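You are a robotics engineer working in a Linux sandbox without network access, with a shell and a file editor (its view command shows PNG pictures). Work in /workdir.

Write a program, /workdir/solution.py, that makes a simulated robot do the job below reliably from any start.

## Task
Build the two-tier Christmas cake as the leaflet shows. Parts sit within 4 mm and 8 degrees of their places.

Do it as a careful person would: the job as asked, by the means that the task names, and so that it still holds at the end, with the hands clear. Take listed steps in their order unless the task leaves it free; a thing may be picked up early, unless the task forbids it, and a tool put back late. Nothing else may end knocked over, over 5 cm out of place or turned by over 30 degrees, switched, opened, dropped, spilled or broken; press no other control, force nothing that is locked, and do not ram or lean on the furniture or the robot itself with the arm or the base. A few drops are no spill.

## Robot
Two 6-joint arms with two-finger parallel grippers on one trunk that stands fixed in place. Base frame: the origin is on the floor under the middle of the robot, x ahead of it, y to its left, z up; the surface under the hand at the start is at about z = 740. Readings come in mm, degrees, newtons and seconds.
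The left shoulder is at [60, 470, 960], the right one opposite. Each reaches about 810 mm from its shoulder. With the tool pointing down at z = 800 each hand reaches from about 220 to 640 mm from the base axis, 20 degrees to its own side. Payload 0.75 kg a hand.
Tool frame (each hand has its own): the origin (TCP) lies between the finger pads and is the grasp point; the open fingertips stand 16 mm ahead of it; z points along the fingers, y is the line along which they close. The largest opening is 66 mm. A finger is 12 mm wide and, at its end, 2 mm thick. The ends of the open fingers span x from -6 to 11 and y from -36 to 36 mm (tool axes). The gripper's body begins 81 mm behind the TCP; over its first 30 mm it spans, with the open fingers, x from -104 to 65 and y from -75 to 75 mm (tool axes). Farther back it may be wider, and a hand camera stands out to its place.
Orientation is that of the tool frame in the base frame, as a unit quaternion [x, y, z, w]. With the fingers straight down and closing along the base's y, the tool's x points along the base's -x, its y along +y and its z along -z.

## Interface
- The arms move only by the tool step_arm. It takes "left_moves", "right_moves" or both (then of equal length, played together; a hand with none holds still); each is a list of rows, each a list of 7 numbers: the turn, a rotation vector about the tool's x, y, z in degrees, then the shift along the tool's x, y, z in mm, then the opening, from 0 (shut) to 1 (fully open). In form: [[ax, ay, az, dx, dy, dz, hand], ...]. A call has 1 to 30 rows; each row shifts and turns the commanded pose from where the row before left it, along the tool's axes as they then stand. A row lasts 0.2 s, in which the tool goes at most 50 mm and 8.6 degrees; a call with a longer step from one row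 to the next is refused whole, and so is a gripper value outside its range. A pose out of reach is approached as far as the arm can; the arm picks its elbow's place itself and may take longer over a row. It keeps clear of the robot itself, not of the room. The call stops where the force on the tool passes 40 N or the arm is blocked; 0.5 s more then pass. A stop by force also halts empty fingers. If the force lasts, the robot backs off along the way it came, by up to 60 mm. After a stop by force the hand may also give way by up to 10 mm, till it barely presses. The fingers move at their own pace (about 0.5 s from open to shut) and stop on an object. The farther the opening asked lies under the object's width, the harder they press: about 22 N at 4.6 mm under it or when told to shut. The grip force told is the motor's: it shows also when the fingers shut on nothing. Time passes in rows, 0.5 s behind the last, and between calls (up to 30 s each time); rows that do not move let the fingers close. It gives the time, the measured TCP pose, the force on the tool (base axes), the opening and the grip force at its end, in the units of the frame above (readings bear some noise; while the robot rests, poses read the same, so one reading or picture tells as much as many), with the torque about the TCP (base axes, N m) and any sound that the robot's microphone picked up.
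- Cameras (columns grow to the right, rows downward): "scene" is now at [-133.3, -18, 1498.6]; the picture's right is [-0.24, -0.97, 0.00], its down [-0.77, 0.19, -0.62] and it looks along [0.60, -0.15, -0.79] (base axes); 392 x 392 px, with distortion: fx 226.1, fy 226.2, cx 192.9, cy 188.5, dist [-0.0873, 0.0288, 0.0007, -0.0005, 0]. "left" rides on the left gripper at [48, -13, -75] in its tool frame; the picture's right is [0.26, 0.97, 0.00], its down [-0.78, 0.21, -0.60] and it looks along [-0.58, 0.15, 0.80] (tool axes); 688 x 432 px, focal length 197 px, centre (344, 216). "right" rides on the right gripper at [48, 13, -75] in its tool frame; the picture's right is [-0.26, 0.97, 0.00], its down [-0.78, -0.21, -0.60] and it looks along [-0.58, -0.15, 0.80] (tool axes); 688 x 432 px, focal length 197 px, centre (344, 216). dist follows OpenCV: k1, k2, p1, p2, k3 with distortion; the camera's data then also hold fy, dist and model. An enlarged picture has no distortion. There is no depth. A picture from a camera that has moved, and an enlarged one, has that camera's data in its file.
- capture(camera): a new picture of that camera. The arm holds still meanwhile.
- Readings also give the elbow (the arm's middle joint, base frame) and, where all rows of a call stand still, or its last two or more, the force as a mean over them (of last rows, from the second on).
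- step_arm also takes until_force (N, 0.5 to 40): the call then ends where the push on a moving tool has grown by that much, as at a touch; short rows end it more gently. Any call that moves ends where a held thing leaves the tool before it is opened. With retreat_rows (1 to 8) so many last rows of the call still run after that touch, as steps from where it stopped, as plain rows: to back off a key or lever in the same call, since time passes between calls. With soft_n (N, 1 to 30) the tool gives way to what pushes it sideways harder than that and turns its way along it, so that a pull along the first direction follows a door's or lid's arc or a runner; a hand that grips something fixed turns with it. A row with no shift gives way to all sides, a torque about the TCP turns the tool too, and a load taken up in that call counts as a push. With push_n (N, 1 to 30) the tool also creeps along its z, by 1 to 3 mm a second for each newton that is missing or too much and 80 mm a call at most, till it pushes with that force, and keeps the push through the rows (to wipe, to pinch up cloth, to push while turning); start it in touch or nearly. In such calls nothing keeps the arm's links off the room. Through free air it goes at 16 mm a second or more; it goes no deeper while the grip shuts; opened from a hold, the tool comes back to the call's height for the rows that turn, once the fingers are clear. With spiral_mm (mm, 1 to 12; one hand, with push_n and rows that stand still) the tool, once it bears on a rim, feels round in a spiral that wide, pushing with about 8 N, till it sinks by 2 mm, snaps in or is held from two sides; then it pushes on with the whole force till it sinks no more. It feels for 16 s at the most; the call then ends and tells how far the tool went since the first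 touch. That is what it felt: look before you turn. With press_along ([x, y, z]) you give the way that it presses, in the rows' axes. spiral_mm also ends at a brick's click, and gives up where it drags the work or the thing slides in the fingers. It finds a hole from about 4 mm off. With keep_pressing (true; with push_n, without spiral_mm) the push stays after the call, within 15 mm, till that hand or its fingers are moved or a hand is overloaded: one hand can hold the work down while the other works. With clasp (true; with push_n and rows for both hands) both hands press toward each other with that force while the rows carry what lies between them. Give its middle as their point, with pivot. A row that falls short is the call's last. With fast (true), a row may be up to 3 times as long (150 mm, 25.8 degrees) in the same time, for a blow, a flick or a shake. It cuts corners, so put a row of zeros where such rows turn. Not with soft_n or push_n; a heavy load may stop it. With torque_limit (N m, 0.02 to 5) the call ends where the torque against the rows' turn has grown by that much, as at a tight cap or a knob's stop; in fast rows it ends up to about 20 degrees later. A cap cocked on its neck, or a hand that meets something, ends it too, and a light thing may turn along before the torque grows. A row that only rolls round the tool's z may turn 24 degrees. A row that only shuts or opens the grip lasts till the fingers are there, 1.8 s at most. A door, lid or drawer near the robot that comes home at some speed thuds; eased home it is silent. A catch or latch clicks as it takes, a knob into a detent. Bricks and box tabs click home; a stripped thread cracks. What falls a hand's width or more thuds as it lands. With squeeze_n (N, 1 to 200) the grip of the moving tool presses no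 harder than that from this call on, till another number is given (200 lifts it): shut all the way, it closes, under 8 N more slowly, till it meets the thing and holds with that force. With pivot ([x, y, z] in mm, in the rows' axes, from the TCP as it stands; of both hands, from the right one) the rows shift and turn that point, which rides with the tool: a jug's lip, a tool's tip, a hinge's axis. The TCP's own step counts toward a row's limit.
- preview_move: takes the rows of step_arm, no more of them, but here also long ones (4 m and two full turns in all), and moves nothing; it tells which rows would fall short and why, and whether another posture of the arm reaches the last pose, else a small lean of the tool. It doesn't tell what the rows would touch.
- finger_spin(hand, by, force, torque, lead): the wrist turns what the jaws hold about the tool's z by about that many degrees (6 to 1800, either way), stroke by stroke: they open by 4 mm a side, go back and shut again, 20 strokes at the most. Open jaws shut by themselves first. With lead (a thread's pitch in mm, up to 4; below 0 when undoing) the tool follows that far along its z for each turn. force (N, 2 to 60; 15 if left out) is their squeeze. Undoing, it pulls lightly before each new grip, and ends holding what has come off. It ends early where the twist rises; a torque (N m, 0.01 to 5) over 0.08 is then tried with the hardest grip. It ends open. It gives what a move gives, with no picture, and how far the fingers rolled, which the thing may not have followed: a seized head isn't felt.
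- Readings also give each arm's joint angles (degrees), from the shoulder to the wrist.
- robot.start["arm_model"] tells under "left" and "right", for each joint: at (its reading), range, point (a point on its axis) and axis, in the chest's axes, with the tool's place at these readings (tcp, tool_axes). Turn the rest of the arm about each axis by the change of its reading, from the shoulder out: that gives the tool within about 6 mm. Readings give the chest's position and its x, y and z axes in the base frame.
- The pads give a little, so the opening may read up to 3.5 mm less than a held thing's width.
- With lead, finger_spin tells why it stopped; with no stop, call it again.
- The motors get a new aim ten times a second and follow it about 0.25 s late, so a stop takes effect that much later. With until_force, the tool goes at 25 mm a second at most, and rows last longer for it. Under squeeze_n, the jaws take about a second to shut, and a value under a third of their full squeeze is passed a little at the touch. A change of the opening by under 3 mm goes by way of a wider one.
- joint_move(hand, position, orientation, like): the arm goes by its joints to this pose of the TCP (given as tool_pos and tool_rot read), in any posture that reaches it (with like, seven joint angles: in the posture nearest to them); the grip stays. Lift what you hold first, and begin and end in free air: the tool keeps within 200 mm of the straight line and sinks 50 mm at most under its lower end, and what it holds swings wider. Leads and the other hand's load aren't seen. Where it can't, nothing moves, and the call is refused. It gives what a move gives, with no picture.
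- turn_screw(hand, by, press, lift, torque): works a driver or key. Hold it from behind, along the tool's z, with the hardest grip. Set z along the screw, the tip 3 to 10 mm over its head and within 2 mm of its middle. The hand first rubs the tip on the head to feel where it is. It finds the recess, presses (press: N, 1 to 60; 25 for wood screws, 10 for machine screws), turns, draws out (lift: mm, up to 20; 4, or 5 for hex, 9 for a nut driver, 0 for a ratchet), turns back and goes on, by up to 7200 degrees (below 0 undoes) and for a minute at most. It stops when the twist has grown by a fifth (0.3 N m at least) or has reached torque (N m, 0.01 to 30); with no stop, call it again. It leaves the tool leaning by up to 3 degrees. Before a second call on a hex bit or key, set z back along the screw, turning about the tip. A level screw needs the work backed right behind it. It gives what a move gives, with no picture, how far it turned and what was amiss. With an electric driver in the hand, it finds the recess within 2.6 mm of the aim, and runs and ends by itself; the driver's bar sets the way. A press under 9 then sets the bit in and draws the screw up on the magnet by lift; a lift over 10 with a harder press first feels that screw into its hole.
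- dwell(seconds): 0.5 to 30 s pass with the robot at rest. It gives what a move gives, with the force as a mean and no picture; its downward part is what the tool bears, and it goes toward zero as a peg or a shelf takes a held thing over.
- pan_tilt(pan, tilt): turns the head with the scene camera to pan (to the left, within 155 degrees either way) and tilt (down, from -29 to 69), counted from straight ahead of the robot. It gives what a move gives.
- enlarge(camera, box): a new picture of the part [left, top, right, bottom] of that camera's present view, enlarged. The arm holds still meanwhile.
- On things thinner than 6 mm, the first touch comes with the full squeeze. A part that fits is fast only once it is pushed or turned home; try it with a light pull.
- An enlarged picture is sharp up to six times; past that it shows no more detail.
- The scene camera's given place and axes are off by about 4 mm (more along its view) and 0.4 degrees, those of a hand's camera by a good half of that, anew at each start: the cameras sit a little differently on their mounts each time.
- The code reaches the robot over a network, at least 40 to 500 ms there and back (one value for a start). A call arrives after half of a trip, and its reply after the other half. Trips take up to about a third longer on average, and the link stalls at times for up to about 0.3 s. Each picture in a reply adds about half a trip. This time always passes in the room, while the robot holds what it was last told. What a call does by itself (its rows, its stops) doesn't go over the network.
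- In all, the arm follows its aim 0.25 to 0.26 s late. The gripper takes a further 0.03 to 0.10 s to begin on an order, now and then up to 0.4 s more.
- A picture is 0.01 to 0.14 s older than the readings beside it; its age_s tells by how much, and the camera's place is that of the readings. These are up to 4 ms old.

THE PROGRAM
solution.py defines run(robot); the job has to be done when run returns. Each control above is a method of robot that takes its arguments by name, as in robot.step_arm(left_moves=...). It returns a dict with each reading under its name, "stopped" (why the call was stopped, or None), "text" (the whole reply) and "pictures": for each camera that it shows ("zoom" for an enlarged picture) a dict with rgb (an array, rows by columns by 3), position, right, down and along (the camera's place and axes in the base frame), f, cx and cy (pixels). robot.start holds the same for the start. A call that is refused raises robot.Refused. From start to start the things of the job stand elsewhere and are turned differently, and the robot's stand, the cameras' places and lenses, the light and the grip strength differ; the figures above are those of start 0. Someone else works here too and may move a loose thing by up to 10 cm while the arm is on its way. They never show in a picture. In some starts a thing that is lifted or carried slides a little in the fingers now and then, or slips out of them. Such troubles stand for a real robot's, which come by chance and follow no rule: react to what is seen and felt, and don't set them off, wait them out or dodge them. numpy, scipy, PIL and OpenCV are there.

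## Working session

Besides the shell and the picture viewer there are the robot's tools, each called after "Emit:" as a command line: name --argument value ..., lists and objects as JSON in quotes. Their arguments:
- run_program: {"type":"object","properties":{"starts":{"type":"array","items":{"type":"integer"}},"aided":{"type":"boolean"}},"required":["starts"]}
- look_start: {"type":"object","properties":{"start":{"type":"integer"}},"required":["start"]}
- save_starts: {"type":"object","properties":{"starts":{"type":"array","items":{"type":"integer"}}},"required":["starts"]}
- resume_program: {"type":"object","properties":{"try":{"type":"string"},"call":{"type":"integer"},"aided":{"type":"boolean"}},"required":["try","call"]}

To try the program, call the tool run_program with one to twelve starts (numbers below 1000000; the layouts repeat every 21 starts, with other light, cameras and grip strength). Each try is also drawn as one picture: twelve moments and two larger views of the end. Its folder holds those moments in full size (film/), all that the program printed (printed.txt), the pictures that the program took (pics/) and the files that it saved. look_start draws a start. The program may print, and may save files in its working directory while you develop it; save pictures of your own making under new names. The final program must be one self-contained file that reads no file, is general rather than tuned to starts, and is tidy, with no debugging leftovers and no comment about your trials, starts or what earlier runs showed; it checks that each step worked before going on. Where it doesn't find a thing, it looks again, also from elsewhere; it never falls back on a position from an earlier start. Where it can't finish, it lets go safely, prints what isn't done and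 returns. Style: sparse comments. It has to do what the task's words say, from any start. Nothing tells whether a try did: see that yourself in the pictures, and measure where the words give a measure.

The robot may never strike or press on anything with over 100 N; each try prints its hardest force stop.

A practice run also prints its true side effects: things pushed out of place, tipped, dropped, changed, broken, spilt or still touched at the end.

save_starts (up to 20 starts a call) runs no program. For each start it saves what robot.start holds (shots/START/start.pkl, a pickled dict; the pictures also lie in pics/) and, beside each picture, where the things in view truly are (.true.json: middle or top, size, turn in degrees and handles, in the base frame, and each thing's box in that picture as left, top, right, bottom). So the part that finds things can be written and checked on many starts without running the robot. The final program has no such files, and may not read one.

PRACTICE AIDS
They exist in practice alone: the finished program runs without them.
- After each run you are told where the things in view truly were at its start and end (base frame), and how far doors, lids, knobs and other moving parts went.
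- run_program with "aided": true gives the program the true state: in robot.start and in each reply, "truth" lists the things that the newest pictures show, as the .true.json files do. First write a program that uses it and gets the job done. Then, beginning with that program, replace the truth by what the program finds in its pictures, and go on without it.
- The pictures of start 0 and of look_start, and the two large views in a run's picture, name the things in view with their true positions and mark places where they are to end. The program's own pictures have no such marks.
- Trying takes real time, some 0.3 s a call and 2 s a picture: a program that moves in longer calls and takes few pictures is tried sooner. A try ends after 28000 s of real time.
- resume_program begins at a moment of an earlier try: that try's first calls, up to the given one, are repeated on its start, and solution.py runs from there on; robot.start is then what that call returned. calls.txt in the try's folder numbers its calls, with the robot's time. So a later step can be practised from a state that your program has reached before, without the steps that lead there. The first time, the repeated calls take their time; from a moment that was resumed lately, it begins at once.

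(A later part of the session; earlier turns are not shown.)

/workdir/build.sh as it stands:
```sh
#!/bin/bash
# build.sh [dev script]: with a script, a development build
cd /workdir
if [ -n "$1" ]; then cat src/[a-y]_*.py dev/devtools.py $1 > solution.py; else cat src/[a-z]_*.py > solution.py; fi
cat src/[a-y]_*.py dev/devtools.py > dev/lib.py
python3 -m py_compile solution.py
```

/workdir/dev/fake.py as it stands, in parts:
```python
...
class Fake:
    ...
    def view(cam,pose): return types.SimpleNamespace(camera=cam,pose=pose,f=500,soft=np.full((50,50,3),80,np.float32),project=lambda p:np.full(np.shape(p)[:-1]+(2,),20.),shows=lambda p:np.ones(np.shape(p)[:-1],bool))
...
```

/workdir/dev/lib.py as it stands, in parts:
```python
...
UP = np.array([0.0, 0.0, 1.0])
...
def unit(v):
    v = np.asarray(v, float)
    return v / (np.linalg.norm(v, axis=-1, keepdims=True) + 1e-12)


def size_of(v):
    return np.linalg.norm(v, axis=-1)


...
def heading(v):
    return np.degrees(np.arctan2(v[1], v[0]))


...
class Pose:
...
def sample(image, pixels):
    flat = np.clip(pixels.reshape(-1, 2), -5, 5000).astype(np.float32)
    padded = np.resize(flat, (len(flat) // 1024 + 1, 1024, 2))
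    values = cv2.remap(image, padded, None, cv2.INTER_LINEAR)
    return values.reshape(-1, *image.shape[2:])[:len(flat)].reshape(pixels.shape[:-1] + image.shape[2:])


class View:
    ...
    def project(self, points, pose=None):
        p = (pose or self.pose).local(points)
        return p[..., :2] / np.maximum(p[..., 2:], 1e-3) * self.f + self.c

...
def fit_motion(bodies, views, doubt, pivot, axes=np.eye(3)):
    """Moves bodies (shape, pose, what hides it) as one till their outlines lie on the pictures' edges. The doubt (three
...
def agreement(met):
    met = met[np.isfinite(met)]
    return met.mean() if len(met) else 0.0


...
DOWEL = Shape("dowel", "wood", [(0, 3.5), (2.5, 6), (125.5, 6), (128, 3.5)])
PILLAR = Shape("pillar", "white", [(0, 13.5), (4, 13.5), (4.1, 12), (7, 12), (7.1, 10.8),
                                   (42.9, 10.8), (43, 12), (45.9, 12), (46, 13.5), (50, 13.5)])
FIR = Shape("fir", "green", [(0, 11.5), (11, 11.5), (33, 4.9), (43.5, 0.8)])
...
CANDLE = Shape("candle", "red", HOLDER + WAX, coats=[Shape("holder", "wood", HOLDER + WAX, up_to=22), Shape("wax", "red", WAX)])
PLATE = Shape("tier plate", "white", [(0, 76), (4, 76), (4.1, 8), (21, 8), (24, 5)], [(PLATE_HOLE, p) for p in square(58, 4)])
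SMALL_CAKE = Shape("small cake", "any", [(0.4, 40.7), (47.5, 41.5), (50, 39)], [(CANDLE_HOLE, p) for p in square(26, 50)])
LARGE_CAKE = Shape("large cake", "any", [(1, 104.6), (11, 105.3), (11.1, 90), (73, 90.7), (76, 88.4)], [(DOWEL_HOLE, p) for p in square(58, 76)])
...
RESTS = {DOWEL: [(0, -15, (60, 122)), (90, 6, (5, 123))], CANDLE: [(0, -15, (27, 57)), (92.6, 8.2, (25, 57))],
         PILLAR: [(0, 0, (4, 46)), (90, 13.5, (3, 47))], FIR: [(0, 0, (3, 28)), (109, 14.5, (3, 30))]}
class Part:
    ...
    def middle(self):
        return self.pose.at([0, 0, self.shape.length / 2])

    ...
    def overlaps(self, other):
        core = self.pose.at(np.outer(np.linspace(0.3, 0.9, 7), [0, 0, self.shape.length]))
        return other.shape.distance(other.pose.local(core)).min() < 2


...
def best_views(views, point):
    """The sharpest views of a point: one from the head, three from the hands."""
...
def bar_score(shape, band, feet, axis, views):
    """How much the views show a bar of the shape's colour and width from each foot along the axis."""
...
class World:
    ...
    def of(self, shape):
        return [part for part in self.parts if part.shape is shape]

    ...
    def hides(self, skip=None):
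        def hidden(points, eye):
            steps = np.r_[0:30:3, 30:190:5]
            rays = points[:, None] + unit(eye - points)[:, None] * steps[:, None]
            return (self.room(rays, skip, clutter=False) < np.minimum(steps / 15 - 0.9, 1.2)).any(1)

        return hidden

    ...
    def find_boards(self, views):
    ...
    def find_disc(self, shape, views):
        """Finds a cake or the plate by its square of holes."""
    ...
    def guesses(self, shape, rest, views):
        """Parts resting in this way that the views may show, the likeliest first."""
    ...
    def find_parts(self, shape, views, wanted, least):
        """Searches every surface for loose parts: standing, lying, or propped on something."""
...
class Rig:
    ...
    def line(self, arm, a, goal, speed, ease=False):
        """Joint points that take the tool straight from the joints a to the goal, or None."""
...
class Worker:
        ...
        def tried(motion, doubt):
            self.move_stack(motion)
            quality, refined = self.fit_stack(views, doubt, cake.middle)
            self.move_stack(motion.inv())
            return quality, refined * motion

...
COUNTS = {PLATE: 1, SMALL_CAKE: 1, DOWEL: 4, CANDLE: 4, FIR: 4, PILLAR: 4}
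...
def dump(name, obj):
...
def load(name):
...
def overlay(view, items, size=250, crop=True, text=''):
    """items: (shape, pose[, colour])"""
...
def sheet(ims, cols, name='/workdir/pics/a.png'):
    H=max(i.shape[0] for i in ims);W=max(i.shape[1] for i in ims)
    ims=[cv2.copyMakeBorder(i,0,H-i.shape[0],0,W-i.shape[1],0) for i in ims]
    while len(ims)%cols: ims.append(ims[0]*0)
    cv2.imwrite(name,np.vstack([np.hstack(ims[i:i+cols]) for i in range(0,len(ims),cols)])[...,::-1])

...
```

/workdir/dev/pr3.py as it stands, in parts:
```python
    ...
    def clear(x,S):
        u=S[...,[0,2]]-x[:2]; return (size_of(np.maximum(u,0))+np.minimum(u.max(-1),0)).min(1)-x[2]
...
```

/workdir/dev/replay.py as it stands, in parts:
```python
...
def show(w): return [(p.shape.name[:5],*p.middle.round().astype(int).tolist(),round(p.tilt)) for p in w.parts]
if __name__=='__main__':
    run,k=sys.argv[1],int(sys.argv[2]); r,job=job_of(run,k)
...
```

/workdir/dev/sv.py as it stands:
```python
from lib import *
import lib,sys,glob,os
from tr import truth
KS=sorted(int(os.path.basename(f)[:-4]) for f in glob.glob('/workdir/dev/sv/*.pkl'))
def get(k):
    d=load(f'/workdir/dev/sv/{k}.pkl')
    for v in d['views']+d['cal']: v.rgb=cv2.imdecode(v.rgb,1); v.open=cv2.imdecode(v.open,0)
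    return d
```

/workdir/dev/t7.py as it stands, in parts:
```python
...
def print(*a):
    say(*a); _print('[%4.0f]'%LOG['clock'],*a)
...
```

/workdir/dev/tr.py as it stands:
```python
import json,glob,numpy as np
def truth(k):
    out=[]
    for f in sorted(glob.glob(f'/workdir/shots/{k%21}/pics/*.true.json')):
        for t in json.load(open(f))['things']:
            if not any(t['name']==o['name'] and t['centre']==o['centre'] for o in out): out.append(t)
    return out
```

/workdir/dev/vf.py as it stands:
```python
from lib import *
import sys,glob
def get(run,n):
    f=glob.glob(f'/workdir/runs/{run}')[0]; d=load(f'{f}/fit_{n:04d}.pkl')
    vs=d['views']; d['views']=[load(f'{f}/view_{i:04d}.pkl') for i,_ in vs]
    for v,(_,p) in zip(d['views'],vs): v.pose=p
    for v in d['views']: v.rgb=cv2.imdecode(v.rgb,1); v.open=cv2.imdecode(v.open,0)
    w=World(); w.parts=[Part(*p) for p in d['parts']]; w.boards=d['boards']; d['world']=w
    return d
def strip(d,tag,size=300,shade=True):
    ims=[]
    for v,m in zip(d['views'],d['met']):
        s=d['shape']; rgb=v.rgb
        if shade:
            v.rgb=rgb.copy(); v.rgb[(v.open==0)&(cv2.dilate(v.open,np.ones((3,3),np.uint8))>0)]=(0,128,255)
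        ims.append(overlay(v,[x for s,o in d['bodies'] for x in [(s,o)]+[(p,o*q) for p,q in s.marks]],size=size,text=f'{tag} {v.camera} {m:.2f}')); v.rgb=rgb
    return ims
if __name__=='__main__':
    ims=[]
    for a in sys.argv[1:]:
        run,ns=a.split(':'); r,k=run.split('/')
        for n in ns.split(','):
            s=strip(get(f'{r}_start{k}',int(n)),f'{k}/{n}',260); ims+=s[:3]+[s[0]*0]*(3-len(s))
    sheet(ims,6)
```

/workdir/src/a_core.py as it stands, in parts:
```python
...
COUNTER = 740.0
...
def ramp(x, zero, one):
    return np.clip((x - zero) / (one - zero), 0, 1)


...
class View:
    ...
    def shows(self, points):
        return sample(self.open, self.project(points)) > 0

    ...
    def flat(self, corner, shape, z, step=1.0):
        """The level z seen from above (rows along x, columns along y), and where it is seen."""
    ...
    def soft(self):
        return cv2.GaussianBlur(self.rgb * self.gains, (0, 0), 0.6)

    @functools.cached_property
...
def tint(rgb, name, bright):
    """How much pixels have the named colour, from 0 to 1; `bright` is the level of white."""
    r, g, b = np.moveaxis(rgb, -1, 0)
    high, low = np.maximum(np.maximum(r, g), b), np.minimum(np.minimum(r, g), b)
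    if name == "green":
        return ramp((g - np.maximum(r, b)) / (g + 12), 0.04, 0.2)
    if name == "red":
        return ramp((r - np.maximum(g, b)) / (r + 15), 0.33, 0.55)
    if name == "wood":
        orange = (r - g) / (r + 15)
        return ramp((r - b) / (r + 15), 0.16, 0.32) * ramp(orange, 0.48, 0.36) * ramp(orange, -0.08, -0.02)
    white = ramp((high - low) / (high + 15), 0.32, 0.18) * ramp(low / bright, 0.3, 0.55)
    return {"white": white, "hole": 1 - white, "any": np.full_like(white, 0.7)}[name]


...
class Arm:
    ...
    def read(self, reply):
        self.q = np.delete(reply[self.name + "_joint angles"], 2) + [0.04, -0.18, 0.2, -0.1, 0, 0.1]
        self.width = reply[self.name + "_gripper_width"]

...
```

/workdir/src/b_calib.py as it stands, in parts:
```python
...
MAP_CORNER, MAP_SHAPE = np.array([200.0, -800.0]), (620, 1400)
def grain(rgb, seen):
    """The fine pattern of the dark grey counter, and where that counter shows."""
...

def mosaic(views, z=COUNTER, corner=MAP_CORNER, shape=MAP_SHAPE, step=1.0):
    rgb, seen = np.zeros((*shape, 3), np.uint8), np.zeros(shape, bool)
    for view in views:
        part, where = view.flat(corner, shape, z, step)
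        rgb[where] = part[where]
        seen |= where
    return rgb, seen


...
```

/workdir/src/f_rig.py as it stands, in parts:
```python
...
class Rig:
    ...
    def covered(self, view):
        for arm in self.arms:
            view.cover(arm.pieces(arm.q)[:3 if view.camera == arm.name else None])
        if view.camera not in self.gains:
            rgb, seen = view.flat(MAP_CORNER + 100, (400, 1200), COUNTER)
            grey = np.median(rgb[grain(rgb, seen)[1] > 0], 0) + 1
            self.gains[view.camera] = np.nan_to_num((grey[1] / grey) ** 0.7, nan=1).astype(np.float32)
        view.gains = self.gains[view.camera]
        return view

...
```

View /workdir/pics/a.png

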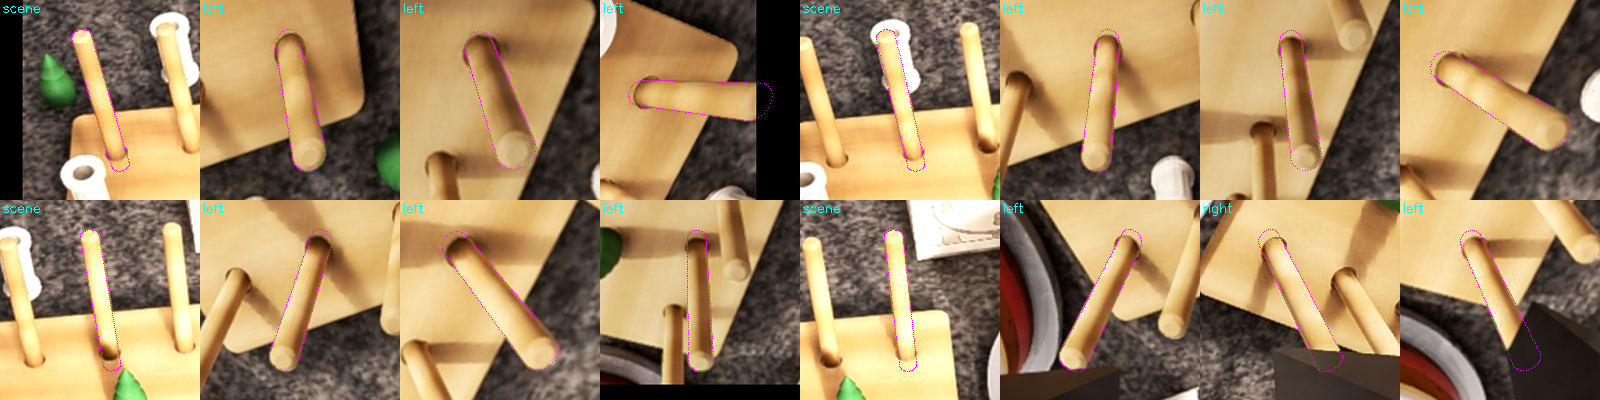

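```bash
cd /workdir && cp -r src src_v1 && python - <<'E'
import re
def sub(f,a,b):
    s=open(f).read(); assert s.count(a)==1,(f,a,s.count(a)); open(f,'w').write(s.replace(a,b))
sub('src/a_core.py','''        return cv2.GaussianBlur(self.rgb * self.gains, (0, 0), 0.6)
''','''        """Smoothed and balanced to white; a burnt-out colour stays the strongest."""
        rgb = self.rgb * self.gains
        rgb += ramp(self.rgb.astype(np.float32), 230, 255) * (rgb.max(2, keepdims=True) - rgb)
        return cv2.GaussianBlur(rgb, (0, 0), 0.6)
''')
sub('src/a_core.py','''        orange = (r - g) / (r + 15)
        return ramp((r - b) / (r + 15), 0.16, 0.32) * ramp(orange, 0.48, 0.36) * ramp(orange, -0.08, -0.02)
''','''        orange, pale = (r - g) / (r + 15), 1 - 0.72 * ramp(g, 205, 252)
        return ramp((r - b) / (r + 15) / pale, 0.16, 0.32) * ramp(orange, 0.48, 0.36) * ramp(orange, -0.08, -0.02)
''')
sub('src/f_rig.py','''            grey = np.median(rgb[grain(rgb, seen)[1] > 0], 0) + 1
            self.gains[view.camera] = np.nan_to_num((grey[1] / grey) ** 0.7, nan=1).astype(np.float32)
''','''            self.gains[view.camera] = white_balance(rgb, seen)
''')
sub('src/b_calib.py','''def mosaic(views''','''def white_balance(rgb, seen):
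    """Gains that make the counter about grey; it is the darker part of what shows."""
    stone = cv2.blur(rgb, (9, 9))[grain(rgb, seen)[1] > 0]
    if len(stone) < 100:
        return np.ones(3, np.float32)
    grey = np.median(stone[stone[:, 1] < 1.4 * np.percentile(stone[:, 1], 20) + 1], 0) + 1
    return ((grey[1] / grey) ** 0.7).astype(np.float32)


def mosaic(views''')
E
./build.sh; cd dev; cat >> sv.py <<'E'
def regain(d):
    for cam in ('scene','left','right'):
        v=[v for v in d['cal'] if v.camera==cam][0]; p=v.pose; v.pose=v.told
        g=white_balance(*v.flat(MAP_CORNER+100,(400,1200),COUNTER)); v.pose=p
        for o in d['views']+d['cal']:
            if o.camera==cam: o.gains=g
E
cat > w4.py <<'E'
from sv import *
for k in KS:
    d=get(k); regain(d); G={v.camera:v.gains for v in d['views']}
    print('%3d'%k,' '.join('%.2f %.2f |'%tuple(G[c][[0,2]]) for c in ('scene','left','right')).replace('0.','.'),end='\n' if KS.index(k)%3==2 else '   ')
E
python w4.py
```

```text
  6 1.00 .94 | 1.02 .94 | 1.00 .96 |    12 1.00 1.01 | 1.01 1.00 | .98 1.02 |    22 .91 1.00 | .94 1.00 | .94 1.00 |
 23 1.02 .91 | 1.02 .92 | 1.01 .92 |    24 .95 .98 | .94 .98 | .90 1.02 |    26 1.02 .93 | 1.01 .92 | 1.02 .93 |
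 27 .98 .96 | .97 .97 | .96 1.00 |    28 1.00 .93 | .98 .93 | .97 .95 |    29 .94 1.09 | .96 1.06 | .93 1.09 |
 30 .99 .97 | 1.02 .97 | .98 1.00 |    31 1.01 .92 | 1.02 .93 | 1.00 .93 |    32 .92 1.05 | .88 1.07 | .89 1.09 |
 33 1.01 .95 | .99 .95 | .99 .96 |    35 1.04 .94 | 1.06 .93 | 1.04 .95 |    36 .99 1.00 | 1.00 .98 | .97 1.02 |
 37 .96 .92 | 1.01 .91 | .99 .93 |    38 .97 .99 | 1.01 .99 | .94 1.02 |    39 .97 .99 | .92 1.03 | .95 1.01 |
 40 .92 1.04 | .96 1.00 | .93 1.03 |    41 .93 .98 | 1.02 .92 | .91 1.01 |    42 1.00 1.00 | 1.00 .99 | .99 1.00 |
 43 .94 1.05 | .91 1.06 | .91 1.05 |    45 .99 1.00 | .98 1.01 | .98 1.01 |    46 .97 1.00 | .94 1.00 | .98 .99 |
 47 .92 1.04 | .93 1.01 | .93 1.02 |    48 1.01 .96 | 1.00 .96 | .96 1.02 |    49 .98 1.00 | .99 .98 | .99 1.00 |
 52 .92 1.03 | .93 1.01 | .93 1.01 |    54 .90 1.08 | .92 1.05 | .94 1.06 |    56 1.00 .96 | 1.00 .96 | .94 .99 |
 58 1.00 .95 | 1.00 .94 | .97 .96 |    59 .99 .97 | .98 .95 | .98 .96 |    61 1.00 .95 | 1.02 .97 | .98 .97 |
 62 .99 .95 | 1.01 .94 | 1.00 .96 |    68 .92 1.05 | .97 1.03 | .90 1.07 |    69 .96 1.00 | .99 1.02 | 1.00 1.00 |
 76 .92 1.07 | .96 1.02 | .99 1.01 |    97 1.01 .96 | .97 .96 | .98 .95 |   100 1.00 .96 | .98 .93 | .99 .95 |
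101 .97 1.00 | 1.00 .97 | .98 1.01 |   102 .99 .97 | 1.02 .93 | .99 .96 |   103 .93 1.05 | .95 1.02 | .93 1.03 |
104 .90 1.08 | .93 1.06 | .91 1.05 |   105 .94 1.04 | .96 1.00 | .93 1.07 |   106 .95 .99 | .93 .99 | .98 .97 |
107 .99 .97 | .97 .97 | .99 .99 |   108 .97 .98 | .97 .94 | .92 1.00 |   109 1.00 .98 | 1.02 .99 | .94 1.03 |
110 .99 .95 | .98 .97 | .97 .99 |   111 1.02 .97 | 1.03 .94 | 1.04 .94 |   
```

```bash
cd /workdir/dev; cat > w5.py <<'E'
from sv import *
Q=[];F=[]
_q=World.quality
def quality(s,part,band,views,met):
    q=_q(s,part,band,views,met); Q.append((q,part,met,[v.camera[0] for v in views])); return q
World.quality=quality
_fp=lib.fit_pose
def fit_pose(shape,*a,**k):
    r=_fp(shape,*a,**k)
    if shape.marks: F.append((shape,agreement(r[1]),r[0]))
    return r
lib.fit_pose=fit_pose
def test(k):
    d=get(k); regain(d); views=d['views']; Q.clear(); F.clear()
    w=World(); t=time.time(); w.find_boards(views)
    for s in (LARGE_CAKE,PLATE,SMALL_CAKE): w.find_disc(s,views)
    for s in (DOWEL,CANDLE,FIR,PILLAR): w.find_parts(s,views,4,.5)
    T=truth(k); off=w.of(LARGE_CAKE)[0].middle-T[0]['centre']; line=f'{k:3d} B{len(w.boards)} N{len(w.parts)} {time.time()-t:.0f}s D'
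    for s in (LARGE_CAKE,PLATE,SMALL_CAKE): line+=' %.2f'%max([q for a,q,_ in F if a is s],default=0)
    for s in (DOWEL,CANDLE,FIR,PILLAR):
        qs=[(q,p) for q,p,_,_ in Q if p.shape is s and p in w.parts]
        line+=' | %s %.2f'%(s.name[0],min([q for q,_ in qs],default=0))
        for q,p in qs:
            e=min(size_of(t['centre']+off-p.middle) for t in T if s.name in t['name'])
            if e>7 and s is not CANDLE: line+='(e%.0f t%.0f %s)'%(e,p.tilt,p.middle.round())
        rej=[q for q,p,_,_ in Q if p.shape is s and p not in w.parts and not any(p.overlaps(o) for o in w.parts)]
        if rej and max(rej)>.25: line+=' rej%.2f'%max(rej)
    print(line.replace('0.','.'),flush=True); dump(f'sv_w{k}.pkl',dict(world=w))
if __name__=='__main__':
    ks=KS[int(sys.argv[1][1])::2] if sys.argv[1][0]=='h' else map(int,sys.argv[1].split(','))
    for k in ks: test(k)
E
export OMP_NUM_THREADS=1 OPENBLAS_NUM_THREADS=1; (python w5.py h0 > c1.txt 2>&1 & python w5.py h1 > c2.txt 2>&1; wait); sort -n c1.txt c2.txt
```

```text
  6 B2 N3 78s D .47 .42 .42 | d .55 rej.46 | c .00 rej.26 | f .54 | p .00 rej.39
 12 B2 N3 82s D .56 .30 .51 | d .00 rej.30 | c .00 rej.30 | f .00 rej.49 | p .55 rej.27
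 22 B2 N19 6s D .88 .91 .94 | d .79 | c .84 | f .76 | p .80 rej.33
 23 B2 N19 8s D .89 .91 .91 | d .66 | c .72 | f .71 | p .74 rej.35
 24 B2 N19 8s D .91 .96 .95 | d .71 | c .82 | f .81 | p .83
 26 B2 N19 10s D .93 .95 .97 | d .72 | c .84 | f .76 | p .82 rej.25
 27 B2 N19 6s D .91 .90 .95 | d .72 | c .82 | f .69 | p .77
 28 B2 N19 26s D .90 .98 .93 | d .64 rej.48 | c .69 | f .64 | p .60 rej.48
 29 B2 N18 32s D .90 .98 .94 | d .77 | c .85 | f .83 | p .72 rej.51
 30 B2 N19 9s D .89 .94 .92 | d .85 | c .82 | f .77 | p .84 rej.36
 31 B2 N19 8s D .88 .94 .92 | d .82 | c .79 | f .82 | p .82
 32 B2 N19 11s D .89 .94 .91 | d .77 | c .81 | f .77 rej.27 | p .76 rej.32
 33 B2 N19 36s D .89 .98 .88 | d .69 | c .85 | f .69 rej.28 | p .56 rej.52
 35 B2 N19 7s D .89 .94 .93 | d .76 | c .81 | f .66 | p .71
 36 B2 N19 53s D .88 .98 .95 | d .61 rej.43 | c .72 | f .82 rej.29 | p .71 rej.32
 37 B2 N19 18s D .91 .96 .93 | d .82 | c .77 | f .63(e17 t0 [654. 143. 762.]) rej.38 | p .81 rej.45
 38 B2 N19 34s D .90 .98 .92 | d .75 | c .83 | f .84 | p .61 rej.44
 39 B2 N19 8s D .91 .95 .97 | d .77 | c .78 | f .85 | p .66
 40 B2 N19 23s D .89 .97 .91 | d .74 | c .85 | f .87 | p .82 rej.44
 41 B2 N19 8s D .89 .96 .92 | d .68 | c .86 | f .72 | p .75 rej.31
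 42 B2 N19 18s D .89 .95 .79 | d .68 | c .77 | f .69 | p .76 rej.49
 43 B2 N19 7s D .89 .97 .92 | d .75 | c .83 | f .68 | p .78
 45 B2 N19 8s D .91 .96 .95 | d .69 | c .82 | f .84 | p .84 rej.26
 46 B2 N19 23s D .86 .95 .96 | d .81 | c .84 | f .80 | p .59 rej.50
 47 B2 N19 9s D .91 .96 .95 | d .71 | c .86 | f .82 | p .81 rej.26
 48 B2 N19 15s D .93 .93 .97 | d .72 | c .81 | f .61 | p .85 rej.27
 49 B2 N19 32s D .90 .98 .96 | d .66 | c .67 | f .68 | p .62 rej.53
 52 B2 N19 11s D .87 .95 .94 | d .64 | c .79 | f .85 | p .83
 54 B2 N19 10s D .89 .97 .89 | d .73 | c .83 | f .71 rej.26 | p .68 rej.37
 56 B2 N19 10s D .88 .96 .95 | d .74 rej.30 | c .83 | f .67 | p .68
 58 B2 N19 22s D .90 .95 .95 | d .69 | c .79 | f .74 | p .75 rej.47
 59 B2 N18 29s D .89 .98 .91 | d .77 | c .86 | f .83 | p .81 rej.47
 61 B2 N19 15s D .92 .93 .92 | d .82 | c .81 | f .75 | p .81 rej.33
 62 B2 N19 7s D .88 .96 .94 | d .70 | c .85 | f .79 | p .71
 68 B2 N19 9s D .93 .94 .98 | d .73 | c .83 | f .74 | p .75 rej.31
 69 B2 N19 12s D .92 .91 .96 | d .81 | c .83 | f .59 | p .85
 76 B2 N19 18s D .91 .89 .96 | d .73 | c .83 | f .78 | p .80 rej.49
 97 B2 N19 19s D .91 .97 .81 | d .77 | c .81 | f .70 | p .73 rej.50
100 B2 N19 24s D .91 .94 .96 | d .74 | c .84 | f .76 rej.30 | p .81 rej.47
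101 B2 N19 18s D .88 .98 .88 | d .71 | c .86 | f .81 | p .63 rej.44
102 B2 N19 8s D .91 .97 .98 | d .72 | c .84 | f .88 | p .72
103 B2 N18 76s D .88 .96 .70 | d .56 rej.40 | c .65 | f .68 | p .80 rej.55
104 B2 N19 10s D .91 .94 .93 | d .69 | c .83 | f .85 | p .80
105 B2 N19 25s D .88 .94 .94 | d .74 | c .85 | f .78 | p .83 rej.45
106 B2 N19 9s D .88 .96 .94 | d .77 | c .82 | f .83 | p .73
107 B2 N19 8s D .89 .94 .95 | d .66 | c .73 | f .73 | p .75
108 B2 N19 6s D .90 .97 .97 | d .72 | c .86 | f .79 | p .78 rej.26
109 B2 N18 26s D .88 .96 .94 | d .81 | c .83 | f .74 | p .82 rej.46
110 B2 N19 11s D .91 .98 .98 | d .75 | c .80 | f .79 | p .79
111 B2 N19 7s D .92 .93 .96 | d .72 | c .85 | f .68 | p .82
```

```bash
cd /workdir/dev; rm sv/6.pkl sv/12.pkl; cat > w6.py <<'E'
from sv import *
ims=[]
for k in (29,59,103,109):
    w=load(f'sv_w{k}.pkl')['world']; T=truth(k); off=w.of(LARGE_CAKE)[0].middle-T[0]['centre']
    print(k,{s.name:len(w.of(s)) for s in COUNTS})
    for s in (DOWEL,CANDLE,FIR,PILLAR):
        for t in T:
            if s.name in t['name'] and min(size_of(t['centre']+off-p.middle) for p in w.of(s))>12:
                print('  missing',t['name'],t['centre'],t['tilt']); d=get(k); regain(d); views=d['views']
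                c=np.array(t['centre'])+off*[1,1,0]; p=Pose(c-[0,0,s.length/2]); near=best_views(views,c)
                pose,met=fit_pose(s,p,near,[3,3,.5,.5,.5,.1],w.hides()); band=RESTS[s][0][2]
                print('   met',met,'bar',bar_score(s,band,pose.p[None],UP,views),[round(float(bar_score(s,band,pose.p[None],UP,[v])[0]*1.4),2) for v in near],'q %.2f'%w.quality(Part(s,pose),band,near,met))
                x=[overlay(v,[(s,pose)],size=200,text=f'{k} {v.camera}') for v in near]; ims+=x+[x[0]*0]*(4-len(x))
if ims: sheet(ims,8)
E
python w6.py
```

```text
29 {'tier plate': 1, 'small cake': 1, 'dowel': 4, 'candle': 4, 'fir': 4, 'pillar': 3}
  missing cake pillar [660.0, 85.0, 765.0] 0
   met [0.91 0.86 0.93 0.82] bar [0.21] [0.5, 0.17, 0.2, 0.27] q 0.62
59 {'tier plate': 1, 'small cake': 1, 'dowel': 4, 'candle': 4, 'fir': 4, 'pillar': 3}
  missing cake pillar [282.0, 25.0, 765.0] 0
   met [0.86 0.77 0.64 0.48] bar [0.25] [0.41, 0.45, 0.01, 0.0] q 0.45
103 {'tier plate': 1, 'small cake': 1, 'dowel': 4, 'candle': 4, 'fir': 4, 'pillar': 3}
  missing cake pillar [274.0, 8.0, 752.0] 90
   met [0.15 0.56] bar [0.57] [0.4, 0.98] q 0.36
109 {'tier plate': 1, 'small cake': 1, 'dowel': 4, 'candle': 4, 'fir': 4, 'pillar': 3}
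  missing cake pillar [634.0, -31.0, 783.0] 0
   met [0.88 0.85 0.93] bar [0.22] [0.74, 0.0, 0.0] q 0.65
```

```bash
cd /workdir/dev; cat > w7.py <<'E'
from sv import *
for k,c in ((29,[660,85,765]),(109,[634,-31,783]),(59,[282,25,765])):
    w=load(f'sv_w{k}.pkl')['world']; T=truth(k); off=w.of(LARGE_CAKE)[0].middle-T[0]['centre']; c=np.array(c)+off*[1,1,0]
    d=get(k); regain(d); views=d['views']; sure=w.of(PILLAR); w.parts=[p for p in w.parts if p.shape is not PILLAR]
    G=w.guesses(PILLAR,RESTS[PILLAR][0],views); tried=[]
    for g in G:
        if any(g.overlaps(o) for o in sure) or any(size_of(g.middle-o.middle)<8 for o in tried): continue
        tried.append(g)
    sc=lambda g:bar_score(PILLAR,(4,46),g.pose.p[None],UP,views)[0]
    print(k,len(G),len(tried),'last score %.2f'%sc(G[-1]),[(i,(g.middle-c).round(),round(sc(g),2)) for i,g in enumerate(tried) if size_of(g.middle-c)<14])
    print([tuple(g.middle[:2].astype(int).tolist()) for g in tried[:45]])
    print([(v.camera[0],round(float(bar_score(PILLAR,(4,46),(c-[0,0,25])[None],UP,[v])[0]*1.4),2),sample(v.soft,v.project(c[None]))[0].astype(int).tolist(),int(v.bright)) for v in views if v.shows(c)])
E
python w7.py
```

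```text
29 900 192 last score 0.19 [(118, array([-1., -1.,  0.]), np.float64(0.23)), (153, array([8., 2., 0.]), np.float64(0.21))]
[(243, -620), (255, -638), (237, -608), (249, -629), (261, -647), (231, -599), (474, -233), (705, 352), (477, -248), (636, 355), (714, 352), (723, 355), (597, 358), (708, -11), (720, -8), (327, 175), (225, -587), (474, -197), (696, 352), (627, 352), (231, -644), (618, 352), (477, -185), (606, 352), (480, -260), (621, 394), (255, -599), (237, -650), (480, -176), (474, -212), (645, 355), (495, -152), (738, -302), (738, -194), (699, -8), (318, 169), (507, -290), (486, -167), (699, -26), (480, -203), (714, 394), (726, -194), (735, 358), (726, -14), (432, -641)]
[('s', 0.59, [152, 136, 117], 201), ('l', 0.2, [144, 108, 60], 202), ('l', 0.0, [145, 129, 110], 197), ('l', 0.33, [120, 108, 92], 198), ('r', 0.04, [164, 130, 82], 217)]
109 900 182 last score 0.18 [(56, array([4., 0., 0.]), np.float64(0.28)), (67, array([-5.,  3.,  0.]), np.float64(0.27))]
[(231, -650), (624, 295), (633, 295), (225, -638), (702, 298), (501, -344), (624, 337), (642, 298), (693, 298), (603, 298), (723, -59), (714, 295), (732, -242), (723, 295), (495, -335), (258, -611), (738, -206), (729, -251), (606, -365), (732, -56), (624, 421), (507, -350), (474, -284), (486, -224), (615, 298), (477, -245), (270, -626), (720, -248), (246, -584), (258, -602), (732, 295), (264, -620), (483, -326), (714, -65), (597, -368), (645, -257), (474, -293), (321, -89), (480, -236), (252, -596), (483, -317), (633, 337), (492, -215), (717, -239), (591, -179)]
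[('s', 0.73, [163, 156, 148], 203), ('l', 0.0, [173, 140, 91], 206), ('r', 0.0, [156, 137, 119], 253)]
59 900 177 last score 0.22 [(58, array([3., 1., 0.]), np.float64(0.33)), (136, array([-9., -8.,  0.]), np.float64(0.25))]
[(699, -311), (675, 400), (714, -311), (681, -197), (585, 397), (690, -197), (552, 397), (594, 400), (723, -311), (732, -260), (699, -224), (720, -209), (705, -203), (693, -305), (681, -299), (732, -314), (705, -287), (666, 397), (729, -224), (693, -290), (576, 394), (678, 97), (705, -305), (717, -173), (669, 100), (696, -206), (708, -227), (561, 397), (651, 394), (708, -194), (720, -233), (729, -299), (543, 400), (684, -218), (735, -230), (702, -185), (696, -191), (684, 400), (714, -200), (702, -263), (711, -185), (723, -281), (720, -296), (714, -284), (684, -251)]
[('s', 0.4, [83, 81, 79], 236), ('l', 0.6, [228, 228, 217], 239), ('l', 0.11, [76, 63, 51], 218), ('r', 0.0, [159, 148, 138], 255)]
```

```bash
cd /workdir/runs; for s in "tier plate" "small cake"; do echo "== $s"; for d in 02[67]_start*; do grep -B1 "stands.* $s" $d/log.txt | sed 's/  */ /g' | awk -v d=${d#*start} '/fit/{m=$0; sub(/.*met/,"",m)} /stands/{o=$0; sub(/.*off/,"",o); printf "%s %s %s;\n", d, m, o}'; done | paste - - ; done
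```

```text
== tier plate
23  [0.96 0.86 0.83]  [ 0.3 -0.6 1.1] tilt 0.1;	29  [0.92 0.76 0.79]  [1.5 0.1 1. ] tilt 0.3;
30  [0.97 0.83 0.77]  [1.1 0.4 1.3] tilt 0.1;	32  [0.96 0.83 0.87]  [-0.8 0.6 1.1] tilt 0.3;
42  [0.91 0.78 0.85]  [0.9 0.8 1. ] tilt 0.3;	43  [0.93 0.8 0.83]  [-0.5 -0.3 1.1] tilt 0.2;
46  [0.95 0.83 0.8 ]  [ 0.7 -0.9 0.7] tilt 0.2;	47  [0.98 0.8 0.77]  [-0. -0.1 1.3] tilt 0.1;
52  [0.88 0.79 0.81]  [-0.1 -0.4 1.1] tilt 0.3;	54  [0.97 0.83 0.76]  [0.5 0.8 1.2] tilt 0.2;
97  [0.86 0.78 0.91]  [-0.6 -1.1 0.9] tilt 0.2;	36  [0.98 0.82 0.82]  [-0.8 -0.6 1. ] tilt 0.2;
39  [0.91 0.81 0.79]  [-0.4 -1. 0.7] tilt 0.2;	45  [0.95 0.81 0.81]  [1. 0.8 1.1] tilt 0.2;
48  [0.97 0.83 0.8 ]  [ 0.6 -0.8 1.3] tilt 0.1;	49  [0.85 0.84 0.78]  [-1. -0.7 0.6] tilt 0.3;
56  [0.94 0.77 0.85]  [0.7 0.3 1.3] tilt 0.2;	58  [0.99 0.77 0.77]  [0.8 0.2 1.2] tilt 0.2;
59  [0.91 0.87 0.82]  [-1. -0.2 0.9] tilt 0.3;	61  [0.9 0.83 0.83]  [-0.7 -0.6 1.2] tilt 0.1;
62  [0.9 0.82 0.86]  [-0.3 -0.8 0.9] tilt 0.3;	68  [0.75 0.5 0.71]  [1.3 0.3 3.6] tilt 2.8;
69  [0.89 0.79 0.92]  [-0.9 0.2 1.1] tilt 0.4;	
== small cake
23  [0.81 0.84 0.9 ]  [1.1 0.2 1.4] tilt 0.2;	29  [0.84 0.75 0.79]  [-0.5 -0.1 1.3] tilt 0.6;
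30  [0.89 0.77 0.86]  [-0. 1.3 1.5] tilt 0.4;	32  [0.85 0.83 0.87]  [-0.2 0.2 1.2] tilt 0.2;
42  [0.85 0.82 0.89]  [ 0.5 -0.5 1. ] tilt 0.1;	43  [0.83 0.84 0.94]  [0.6 0.6 1. ] tilt 0.0;
46  [0.88 0.87 0.92]  [-0.7 0.6 1. ] tilt 0.2;	47  [0.82 0.85 0.92]  [-0.9 -0.9 1.2] tilt 0.5;
52  [0.87 0.7 0.85]  [-0.2 0.2 1.2] tilt 0.2;	54  [0.89 0.82 0.76]  [-0.2 0.7 1.5] tilt 0.7;
97  [0.9 0.71 0.72]  [ 0.5 -1.3 1. ] tilt 0.2;	36  [0.87 0.9 0.91]  [ 1. -0.1 1.1] tilt 0.1;
39  [0.87 0.68 0.9 ]  [-1.2 -0.5 0.8] tilt 0.1;	45  [0.88 0.73 0.82]  [ 1. -1. 1.5] tilt 0.2;
48  [0.85 0.8 0.84]  [ 0. -0.2 1.4] tilt 0.9;	49  [0.92 0.84 0.91]  [-1.4 0.8 0.5] tilt 0.3;
56  [0.9 0.65 0.93]  [-1.7 -0.9 1.1] tilt 0.7;	58  [0.78 0.83 0.9 ]  [0.8 1.2 0.9] tilt 0.4;
59  [0.83 0.94 0.89]  [0.1 0.6 1.1] tilt 0.1;	61  [0.83 0.79 0.74]  [-0.3 0. 1.5] tilt 0.8;
62  [0.86 0.81 0.91]  [0.6 0.1 0.8] tilt 0.1;	68  [0.87 0.75 0.84]  [0.3 0.4 1.1] tilt 0.4;
69  [0.85 0.77 0.91]  [-0. -0.2 1.3] tilt 0.5;	
```

```bash
cd /workdir/runs; for d in 027_start*; do echo $d; sed -n '/centre_tier $/,/centre_tier \[/p' $d/log.txt | grep -v "^.\{7\} *st " | sed 's/  */ /g' | cut -c1-125; done | head -90
```

```text
027_start36
[1814] centre_tier 
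[1814] fit 788 tier plate [ 508.3 -109.2 867.4] d [-0.6 -0.4 0.4] rot [ 0. -0. -0.3] tilt 0.2 met [0.88 0.79]
[1821] glide right miss [ 1.1 -0.8 -0.2] force [-0.1 -0.3 -0.8] q2 91 q4 42
[1821] fit 790 tier plate [ 509.1 -108.7 867.4] d [ 0.8 0.5 -0. ] rot [-0. 0. 0.1] tilt 0.2 met [0.85 0.76]
[1821] centre_tier [array([-0.6, -0.5]), array([ 0.2, -0.8])]
027_start39
[2172] centre_tier 
[2172] fit 798 tier plate [ 563.2 -228.9 867.4] d [-1. -0.2 0.7] rot [ 0. -0. -0.4] tilt 0.2 met [0.84 0.8 ]
[2180] glide right miss [-0.8 -1.1 -0.4] force [ 1.8 -1.1 0. ] q2 101 q4 29
[2180] fit 800 tier plate [ 563.4 -228.6 867.7] d [0.2 0.3 0.3] rot [-0. 0. 0.1] tilt 0.2 met [0.84 0.81]
[2183] glide right miss [-0.5 -0.3 -0.2] force [-0.5 -0.9 0.5] q2 100 q4 30
[2183] fit 802 tier plate [ 565.3 -226.9 867.8] d [1.9 1.6 0.1] rot [-0. 0. 0.9] tilt 0.2 met [0.7 0.71]
[2183] centre_tier [array([1. , 0.5]), array([-0.5, 0.6])]
027_start45
[2236] centre_tier 
[2236] fit 854 tier plate [ 574.3 -212.2 866.8] d [-0.9 -2.4 -0.1] rot [ 0. -0. -0.1] tilt 0.2 met [0.7 0.72]
[2245] glide right miss [-2.5 -1.9 0.4] force [-0.1 -1.1 -0.7] q2 82 q4 49
[2245] fit 856 tier plate [ 574.3 -212.3 866.7] d [ 0.1 -0.1 -0.1] rot [ 0. -0. -0.1] tilt 0.2 met [0.74 0.73]
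[2248] glide right miss [-2.3 -1. -0.3] force [-2.2 -1.1 -1.2] q2 81 q4 50
[2248] fit 858 tier plate [ 575.5 -211.1 866.6] d [ 1.1 1.2 -0.1] rot [-0. 0. 0.5] tilt 0.2 met [0.69 0.72]
[2251] glide right miss [-0.9 -0.1 -0.4] force [ 1.3 -1.2 0.8] q2 80 q4 50
[2251] fit 860 tier plate [ 575.6 -210.9 866.6] d [ 0.2 0.2 -0. ] rot [0. 0. 0.1] tilt 0.2 met [0.7 0.74]
[2251] centre_tier [array([-0.2, 0.7]), array([-1.7, -0.9])]
027_start48
027_start49
[1507] centre_tier 
[1507] fit 808 tier plate [ 524.5 -282. 866.9] d [ 0.3 -0.8 0.3] rot [ 0. -0. 0.] tilt 0.3 met [0.87 0.83]
[1513] glide right miss [-1.1 -1.5 0.4] force [-1.6 -1.1 -1.2] q2 87 q4 62
[1513] fit 810 tier plate [ 524.6 -281.6 866.9] d [0.2 0.4 0.1] rot [0. 0. 0.1] tilt 0.3 met [0.83 0.85]
[1515] glide right miss [-0.1 -1.4 0.1] force [-0.1 -0.6 -0.5] q2 86 q4 62
[1515] fit 812 tier plate [ 526.8 -279.7 867.1] d [2.2 2. 0.1] rot [-0. 0. 1.1] tilt 0.3 met [0.69 0.76]
[1515] centre_tier [array([ 0.7, -0.3]), array([-0.9, -0.1])]
027_start56
[1666] centre_tier 
[1666] fit 734 tier plate [ 559.6 -270.3 867.5] d [-0.6 -0.9 0.3] rot [0. 0. 0.2] tilt 0.2 met [0.77 0.75]
[1673] glide right miss [-2.2 -2.2 0. ] force [-5.9 -0.7 -2.7] q2 94 q4 46
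[1673] fit 736 tier plate [ 559.8 -270.1 867.7] d [0.2 0.2 0.2] rot [-0. 0. 0.2] tilt 0.2 met [0.74 0.78]
[1673] centre_tier [array([ 0.4, -0.1]), array([-1.3, -1.2])]
027_start58
[1778] centre_tier 
[1778] fit 864 tier plate [ 536.5 -165.4 866.9] d [-1.4 1.3 -0.2] rot [-0. -0. 0.2] tilt 0.2 met [0.77 0.74]
[1784] glide right miss [-0.3 1.4 1.4] force [ 0.2 0.3 -0.5] q2 99 q4 33
[1784] fit 866 tier plate [ 536.1 -165.6 866.9] d [-0.4 -0.2 -0. ] rot [ 0. -0. -0.2] tilt 0.2 met [0.76 0.75]
[1787] glide right miss [0.5 0.5 1.7] force [ 1.2 0.9 -0.5] q2 100 q4 33
[1787] centre_tier [array([1.6, 1.6]), array([3.1, 1.9])]
027_start59
[1849] centre_tier 
[1849] fit 848 tier plate [ 497.3 -163.2 866.9] d [ 1.4 -0.1 -0.1] rot [-0. 0. 0.6] tilt 0.3 met [0.79 0.83]
[1856] glide right miss [ 1.2 -0.7 -0.3] force [ 0.5 0.5 -0.2] q2 103 q4 35
[1856] fit 850 tier plate [ 499.8 -162.8 867. ] d [2.4 0.3 0.1] rot [-0. 0. 1.1] tilt 0.3 met [0.75 0.82]
[1856] centre_tier [array([0.4, 0.5]), array([0.4, 1. ])]
027_start61
[1842] centre_tier 
[1842] fit 705 tier plate [ 520.9 -106.3 867.2] d [-0.4 0.5 -0. ] rot [-0. -0. 0.3] tilt 0.1 met [0.78 0.72]
[1842] centre_tier [array([-0.6, -0.2]), array([-0.8, 0.3])]
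027_start62
[1444] centre_tier 
[1444] fit 752 tier plate [ 515. -157.5 866.7] d [ 1.6 0.5 -0.1] rot [-0. 0. 0.3] tilt 0.3 met [0.85 0.86]
[1444] centre_tier [array([-0. , -0.1]), array([0.2, 0.3])]
027_start68
[1959] centre_tier 
[1959] fit 805 tier plate [ 569.6 -208.9 869.3] d [-1.8 -0.5 -0.2] rot [ 0. -0. -0.5] tilt 2.8 met [0.72 0.82]
[1967] glide right miss [-0.3 -0.1 -0.4] force [-0.7 0.9 -1.1] q2 95 q4 36
[1967] fit 807 tier plate [ 570.3 -208.9 869.3] d [ 0.7 0. -0.1] rot [0. 0. 0.] tilt 2.8 met [0.76 0.85]
[1967] centre_tier [array([-0.1, -0.4]), array([-1.3, 1. ])]
027_start69
[1630] centre_tier 
[1630] fit 832 tier plate [ 554.3 -223. 867.7] d [-0.2 -1. 0.5] rot [ 0. -0. -0.1] tilt 0.4 met [0.81 0.82]
[1636] glide right miss [-0.6 0.2 0.5] force [ 2.5 0.9 -0.3] q2 100 q4 36
[1636] fit 834 tier plate [ 554.7 -222.3 867.8] d [0.3 0.6 0.1] rot [-0. 0. 0.2] tilt 0.4 met [0.78 0.79]
[1638] glide right miss [ 0.1 -0.2 0.4] force [2.8 1.3 0. ] q2 100 q4 37
[1638] fit 836 tier plate [ 554.9 -222.2 867.9] d [0.3 0.1 0.1] rot [-0. 0. 0.1] tilt 0.4 met [0.73 0.77]
[1638] centre_tier [array([-1.1, 0.1]), array([-1.2, -0.3])]
```

```bash
cd /workdir/dev; cat > w8.py <<'E'
from vf import *
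import re,sys
def yaw(a,b): return (heading(a.R[:,0])-heading(b.R[:,0])+45)%90-45
for run in sys.argv[1:]:
    log=open(f'../runs/{run}/log.txt').read()
    m=re.search(r'centre_tier \n(.*?)centre_tier \[',log,re.S)
    if not m: continue
    print(run)
    for n in re.findall(r'fit (\d+) tier plate',m.group(1)):
        d=get(run,int(n)); V=d['views']; w=d['world']
        B=[Part(s,p) for s,p in d['bodies']]
        w.parts=[p for p in w.parts if not any(p.shape is b.shape and size_of(p.pose.p-b.pose.p)<6 for b in B)]+B
        cake=w.of(LARGE_CAKE)[0]; small=w.of(SMALL_CAKE)[0]; plate=w.of(PLATE)[0]
        held=[p for p in w.of(CANDLE) if p not in B][0]
        up=[b for b in B if b.shape in(SMALL_CAKE,CANDLE)]; lo=[b for b in B if b not in up]
        out=[]
        for G,dy in ((lo,1),(up,4)):
            mo,met=fit_motion([(p.shape,p.pose,w.hides(p)) for p in G],V,[2,2,.3,.05,.05,dy],small.middle); out.append(met)
            for p in G: p.pose=mo*p.pose
        u=unit((held.pose.p-small.pose.p)[:2])
        print('  ',n,'plate',(plate.pose.p-cake.pose.p)[:2].round(1),'%.1f'%yaw(plate.pose,cake.pose),' small',(small.pose.p-cake.pose.p)[:2].round(1),'%.1f'%yaw(small.pose,cake.pose),'u',u.round(1),*out)
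E
python w8.py $(ls ../runs | grep -E '^02[67]')
```

```text
026_start23
   827 plate [1.8 0.2] -0.2  small [ 1.5 -0.2] -1.2 u [-0.7 -0.7] [0.8  0.85] [0.92 0.8 ]
026_start29
   785 plate [-0.7 -1.2] -0.2  small [-2.4 -1.2] 2.7 u [-0.7 -0.7] [0.73 0.78] [0.92 0.86]
   787 plate [-0.4 -1.3] -0.2  small [-1.5 -0.8] 2.8 u [-0.7 -0.7] [0.72 0.8 ] [0.92 0.89]
026_start30
   805 plate [0.7 0.5] 0.9  small [-1.3  1.3] 2.7 u [-0.6 -0.8] [0.82 0.95] [0.94 0.84]
026_start32
   800 plate [-2.   0.6] -0.0  small [-3.7 -0.5] 0.2 u [-0.7 -0.7] [0.76 0.77] [0.95 0.58]
   802 plate [-1.1  1. ] 0.2  small [-0.9  0.6] 1.4 u [-0.7 -0.7] [0.76 0.74] [0.94 0.63]
   804 plate [-0.3  1.4] 0.3  small [-0.1  1.1] 1.6 u [-0.7 -0.7] [0.76 0.76] [0.94 0.59]
026_start42
   858 plate [1.3 0.6] 0.3  small [ 1.9 -0.9] -0.5 u [-0.8 -0.6] [0.77 0.79] [0.9  0.85]
   860 plate [1.3 0.6] 0.3  small [ 1.6 -0.7] -1.1 u [-0.8 -0.6] [0.77 0.79] [0.88 0.85]
026_start43
   818 plate [-0.6 -0.4] -0.0  small [0.1 0.7] 0.6 u [-0.8 -0.6] [0.77  nan] [0.83  nan]
026_start46
   728 plate [-0.4 -0.8] 0.3  small [-2.1 -1.1] 1.3 u [-0.7 -0.7] [0.67 0.74] [0.93 0.78]
   730 plate [-0.3 -0.9] 0.2  small [-2.  -1.1] 1.2 u [-0.8 -0.7] [0.68 0.75] [0.92 0.77]
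   732 plate [-0.3 -0.9] 0.2  small [-1.1 -0.4] 1.2 u [-0.7 -0.7] [0.68 0.74] [0.91 0.82]
026_start47
   770 plate [-1.6 -1.2] -0.1  small [-3.  -2.4] -0.8 u [-0.8 -0.7] [0.71 0.83] [0.89 0.87]
   772 plate [-1.6 -1.2] -0.1  small [-3.  -2.3] -0.7 u [-0.7 -0.7] [0.71 0.84] [0.87 0.86]
   774 plate [-1.7 -1.2] -0.0  small [-3.1 -2.3] -0.7 u [-0.8 -0.7] [0.71 0.82] [0.88 0.87]
   776 plate [-1.6 -1.2] 0.0  small [-3.  -2.3] -0.7 u [-0.8 -0.6] [0.71 0.83] [0.88 0.87]
   778 plate [-1.6 -1.2] 0.1  small [-3.  -2.2] -0.6 u [-0.7 -0.7] [0.71 0.82] [0.88 0.85]
026_start52
   697 plate [-0.  -0.6] -0.4  small [0.2 0.8] -2.7 u [-0.7 -0.7] [0.73 0.62] [0.92 0.17]
026_start54
   716 plate [0.2 0.6] 0.4  small [-1.4  0.4] 1.7 u [-0.6 -0.8] [0.75 0.74] [0.93 0.68]
026_start97
027_start36
   788 plate [-1.3 -0.9] -0.3  small [-0.6 -1.3] -0.1 u [-0.6 -0.8] [0.84 0.77] [0.9  0.81]
   790 plate [-0.9 -0.5] -0.2  small [ 0.4 -0.1] 0.1 u [-0.6 -0.8] [0.82 0.76] [0.88 0.8 ]
027_start39
   798 plate [-0.8 -1.5] -0.5  small [-3.2 -1.1] 0.2 u [-0.7 -0.7] [0.72 0.85] [0.92 0.85]
   800 plate [-0.9 -1.4] -0.5  small [-2.7 -0.5] -0.0 u [-0.6 -0.8] [0.71 0.82] [0.92 0.79]
   802 plate [ 0.4 -0.6] 0.1  small [-0.3  0.8] 0.9 u [-0.6 -0.8] [0.7 0.8] [0.94 0.79]
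027_start45
   854 plate [-0.9 -0.4] 0.6  small [-3.1 -2.6] -2.1 u [-0.7 -0.7] [0.7  0.65] [0.88 0.79]
   856 plate [-1.  -0.3] 0.6  small [-3.1 -2.6] -2.2 u [-0.8 -0.7] [0.71 0.72] [0.89 0.79]
   858 plate [-0.7  0. ] 0.7  small [-1.6 -1. ] -2.7 u [-0.8 -0.6] [0.7 0.7] [0.84 0.78]
   860 plate [-0.5  0.2] 0.7  small [-1.4 -0.8] -2.7 u [-0.8 -0.6] [0.7  0.71] [0.87 0.8 ]
027_start49
   808 plate [-1.8 -2. ] -0.1  small [-3.2 -2.6] -0.7 u [-0.7 -0.7] [0.71 0.84] [0.96 0.89]
   810 plate [-1.8 -2. ] -0.1  small [-2.8 -2.3] -0.7 u [-0.7 -0.7] [0.71 0.82] [0.92 0.91]
   812 plate [-1. -1.] -0.2  small [-0.6 -0.3] 0.1 u [-0.7 -0.8] [0.67 0.8 ] [0.92 0.89]
027_start56
   734 plate [-0.2 -0.1] 0.4  small [-1.2 -1.4] -0.5 u [-0.8 -0.6] [0.68 0.71] [0.89 0.77]
   736 plate [-0.3 -0.1] 0.4  small [-0.9 -1.3] -0.2 u [-0.8 -0.6] [0.67 0.72] [0.91 0.78]
027_start58
   864 plate [2.4 1.7] 0.8  small [3.3 1.9] 2.4 u [-0.6 -0.8] [0.72 0.78] [0.88 0.46]
   866 plate [2.5 1.7] 0.7  small [3.  1.6] 2.1 u [-0.7 -0.7] [0.72 0.79] [0.91 0.6 ]
027_start59
   848 plate [-2.  -0.1] 0.5  small [-1.   0.6] 1.6 u [-0.8 -0.6] [0.76 0.76] [0.89 0.86]
   850 plate [-0.8  0.3] 1.1  small [0.9 1. ] 2.7 u [-0.8 -0.7] [0.78 0.77] [0.89 0.87]
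027_start61
   705 plate [-0.8 -0.4] 0.3  small [-0.4  0.6] 0.0 u [-0.7 -0.7] [0.75 0.66] [0.83  nan]
027_start62
   752 plate [-0.1 -0.4] 1.1  small [0.2 0.5] 1.1 u [-0.7 -0.7] [0.75 0.85] [0.91 0.83]
027_start68
   805 plate [-0.5 -0.1] 0.2  small [-2.1  0.8] 1.6 u [-0.7 -0.7] [0.73 0.84] [0.88 0.85]
   807 plate [-0.4 -0.2] 0.3  small [-0.6  0.8] 2.2 u [-0.7 -0.7] [0.71 0.84] [0.89 0.88]
027_start69
   832 plate [-1.4 -0.5] 0.5  small [-2.2 -1. ] 2.1 u [-0.7 -0.7] [0.7  0.86] [0.93 0.82]
   834 plate [-1.5 -0.4] 0.5  small [-1.4  0.1] 2.0 u [-0.7 -0.7] [0.72 0.85] [0.92 0.79]
   836 plate [-1.3 -0.3] 0.6  small [-1.   0.2] 2.5 u [-0.7 -0.7] [0.71 0.84] [0.92 0.82]
```

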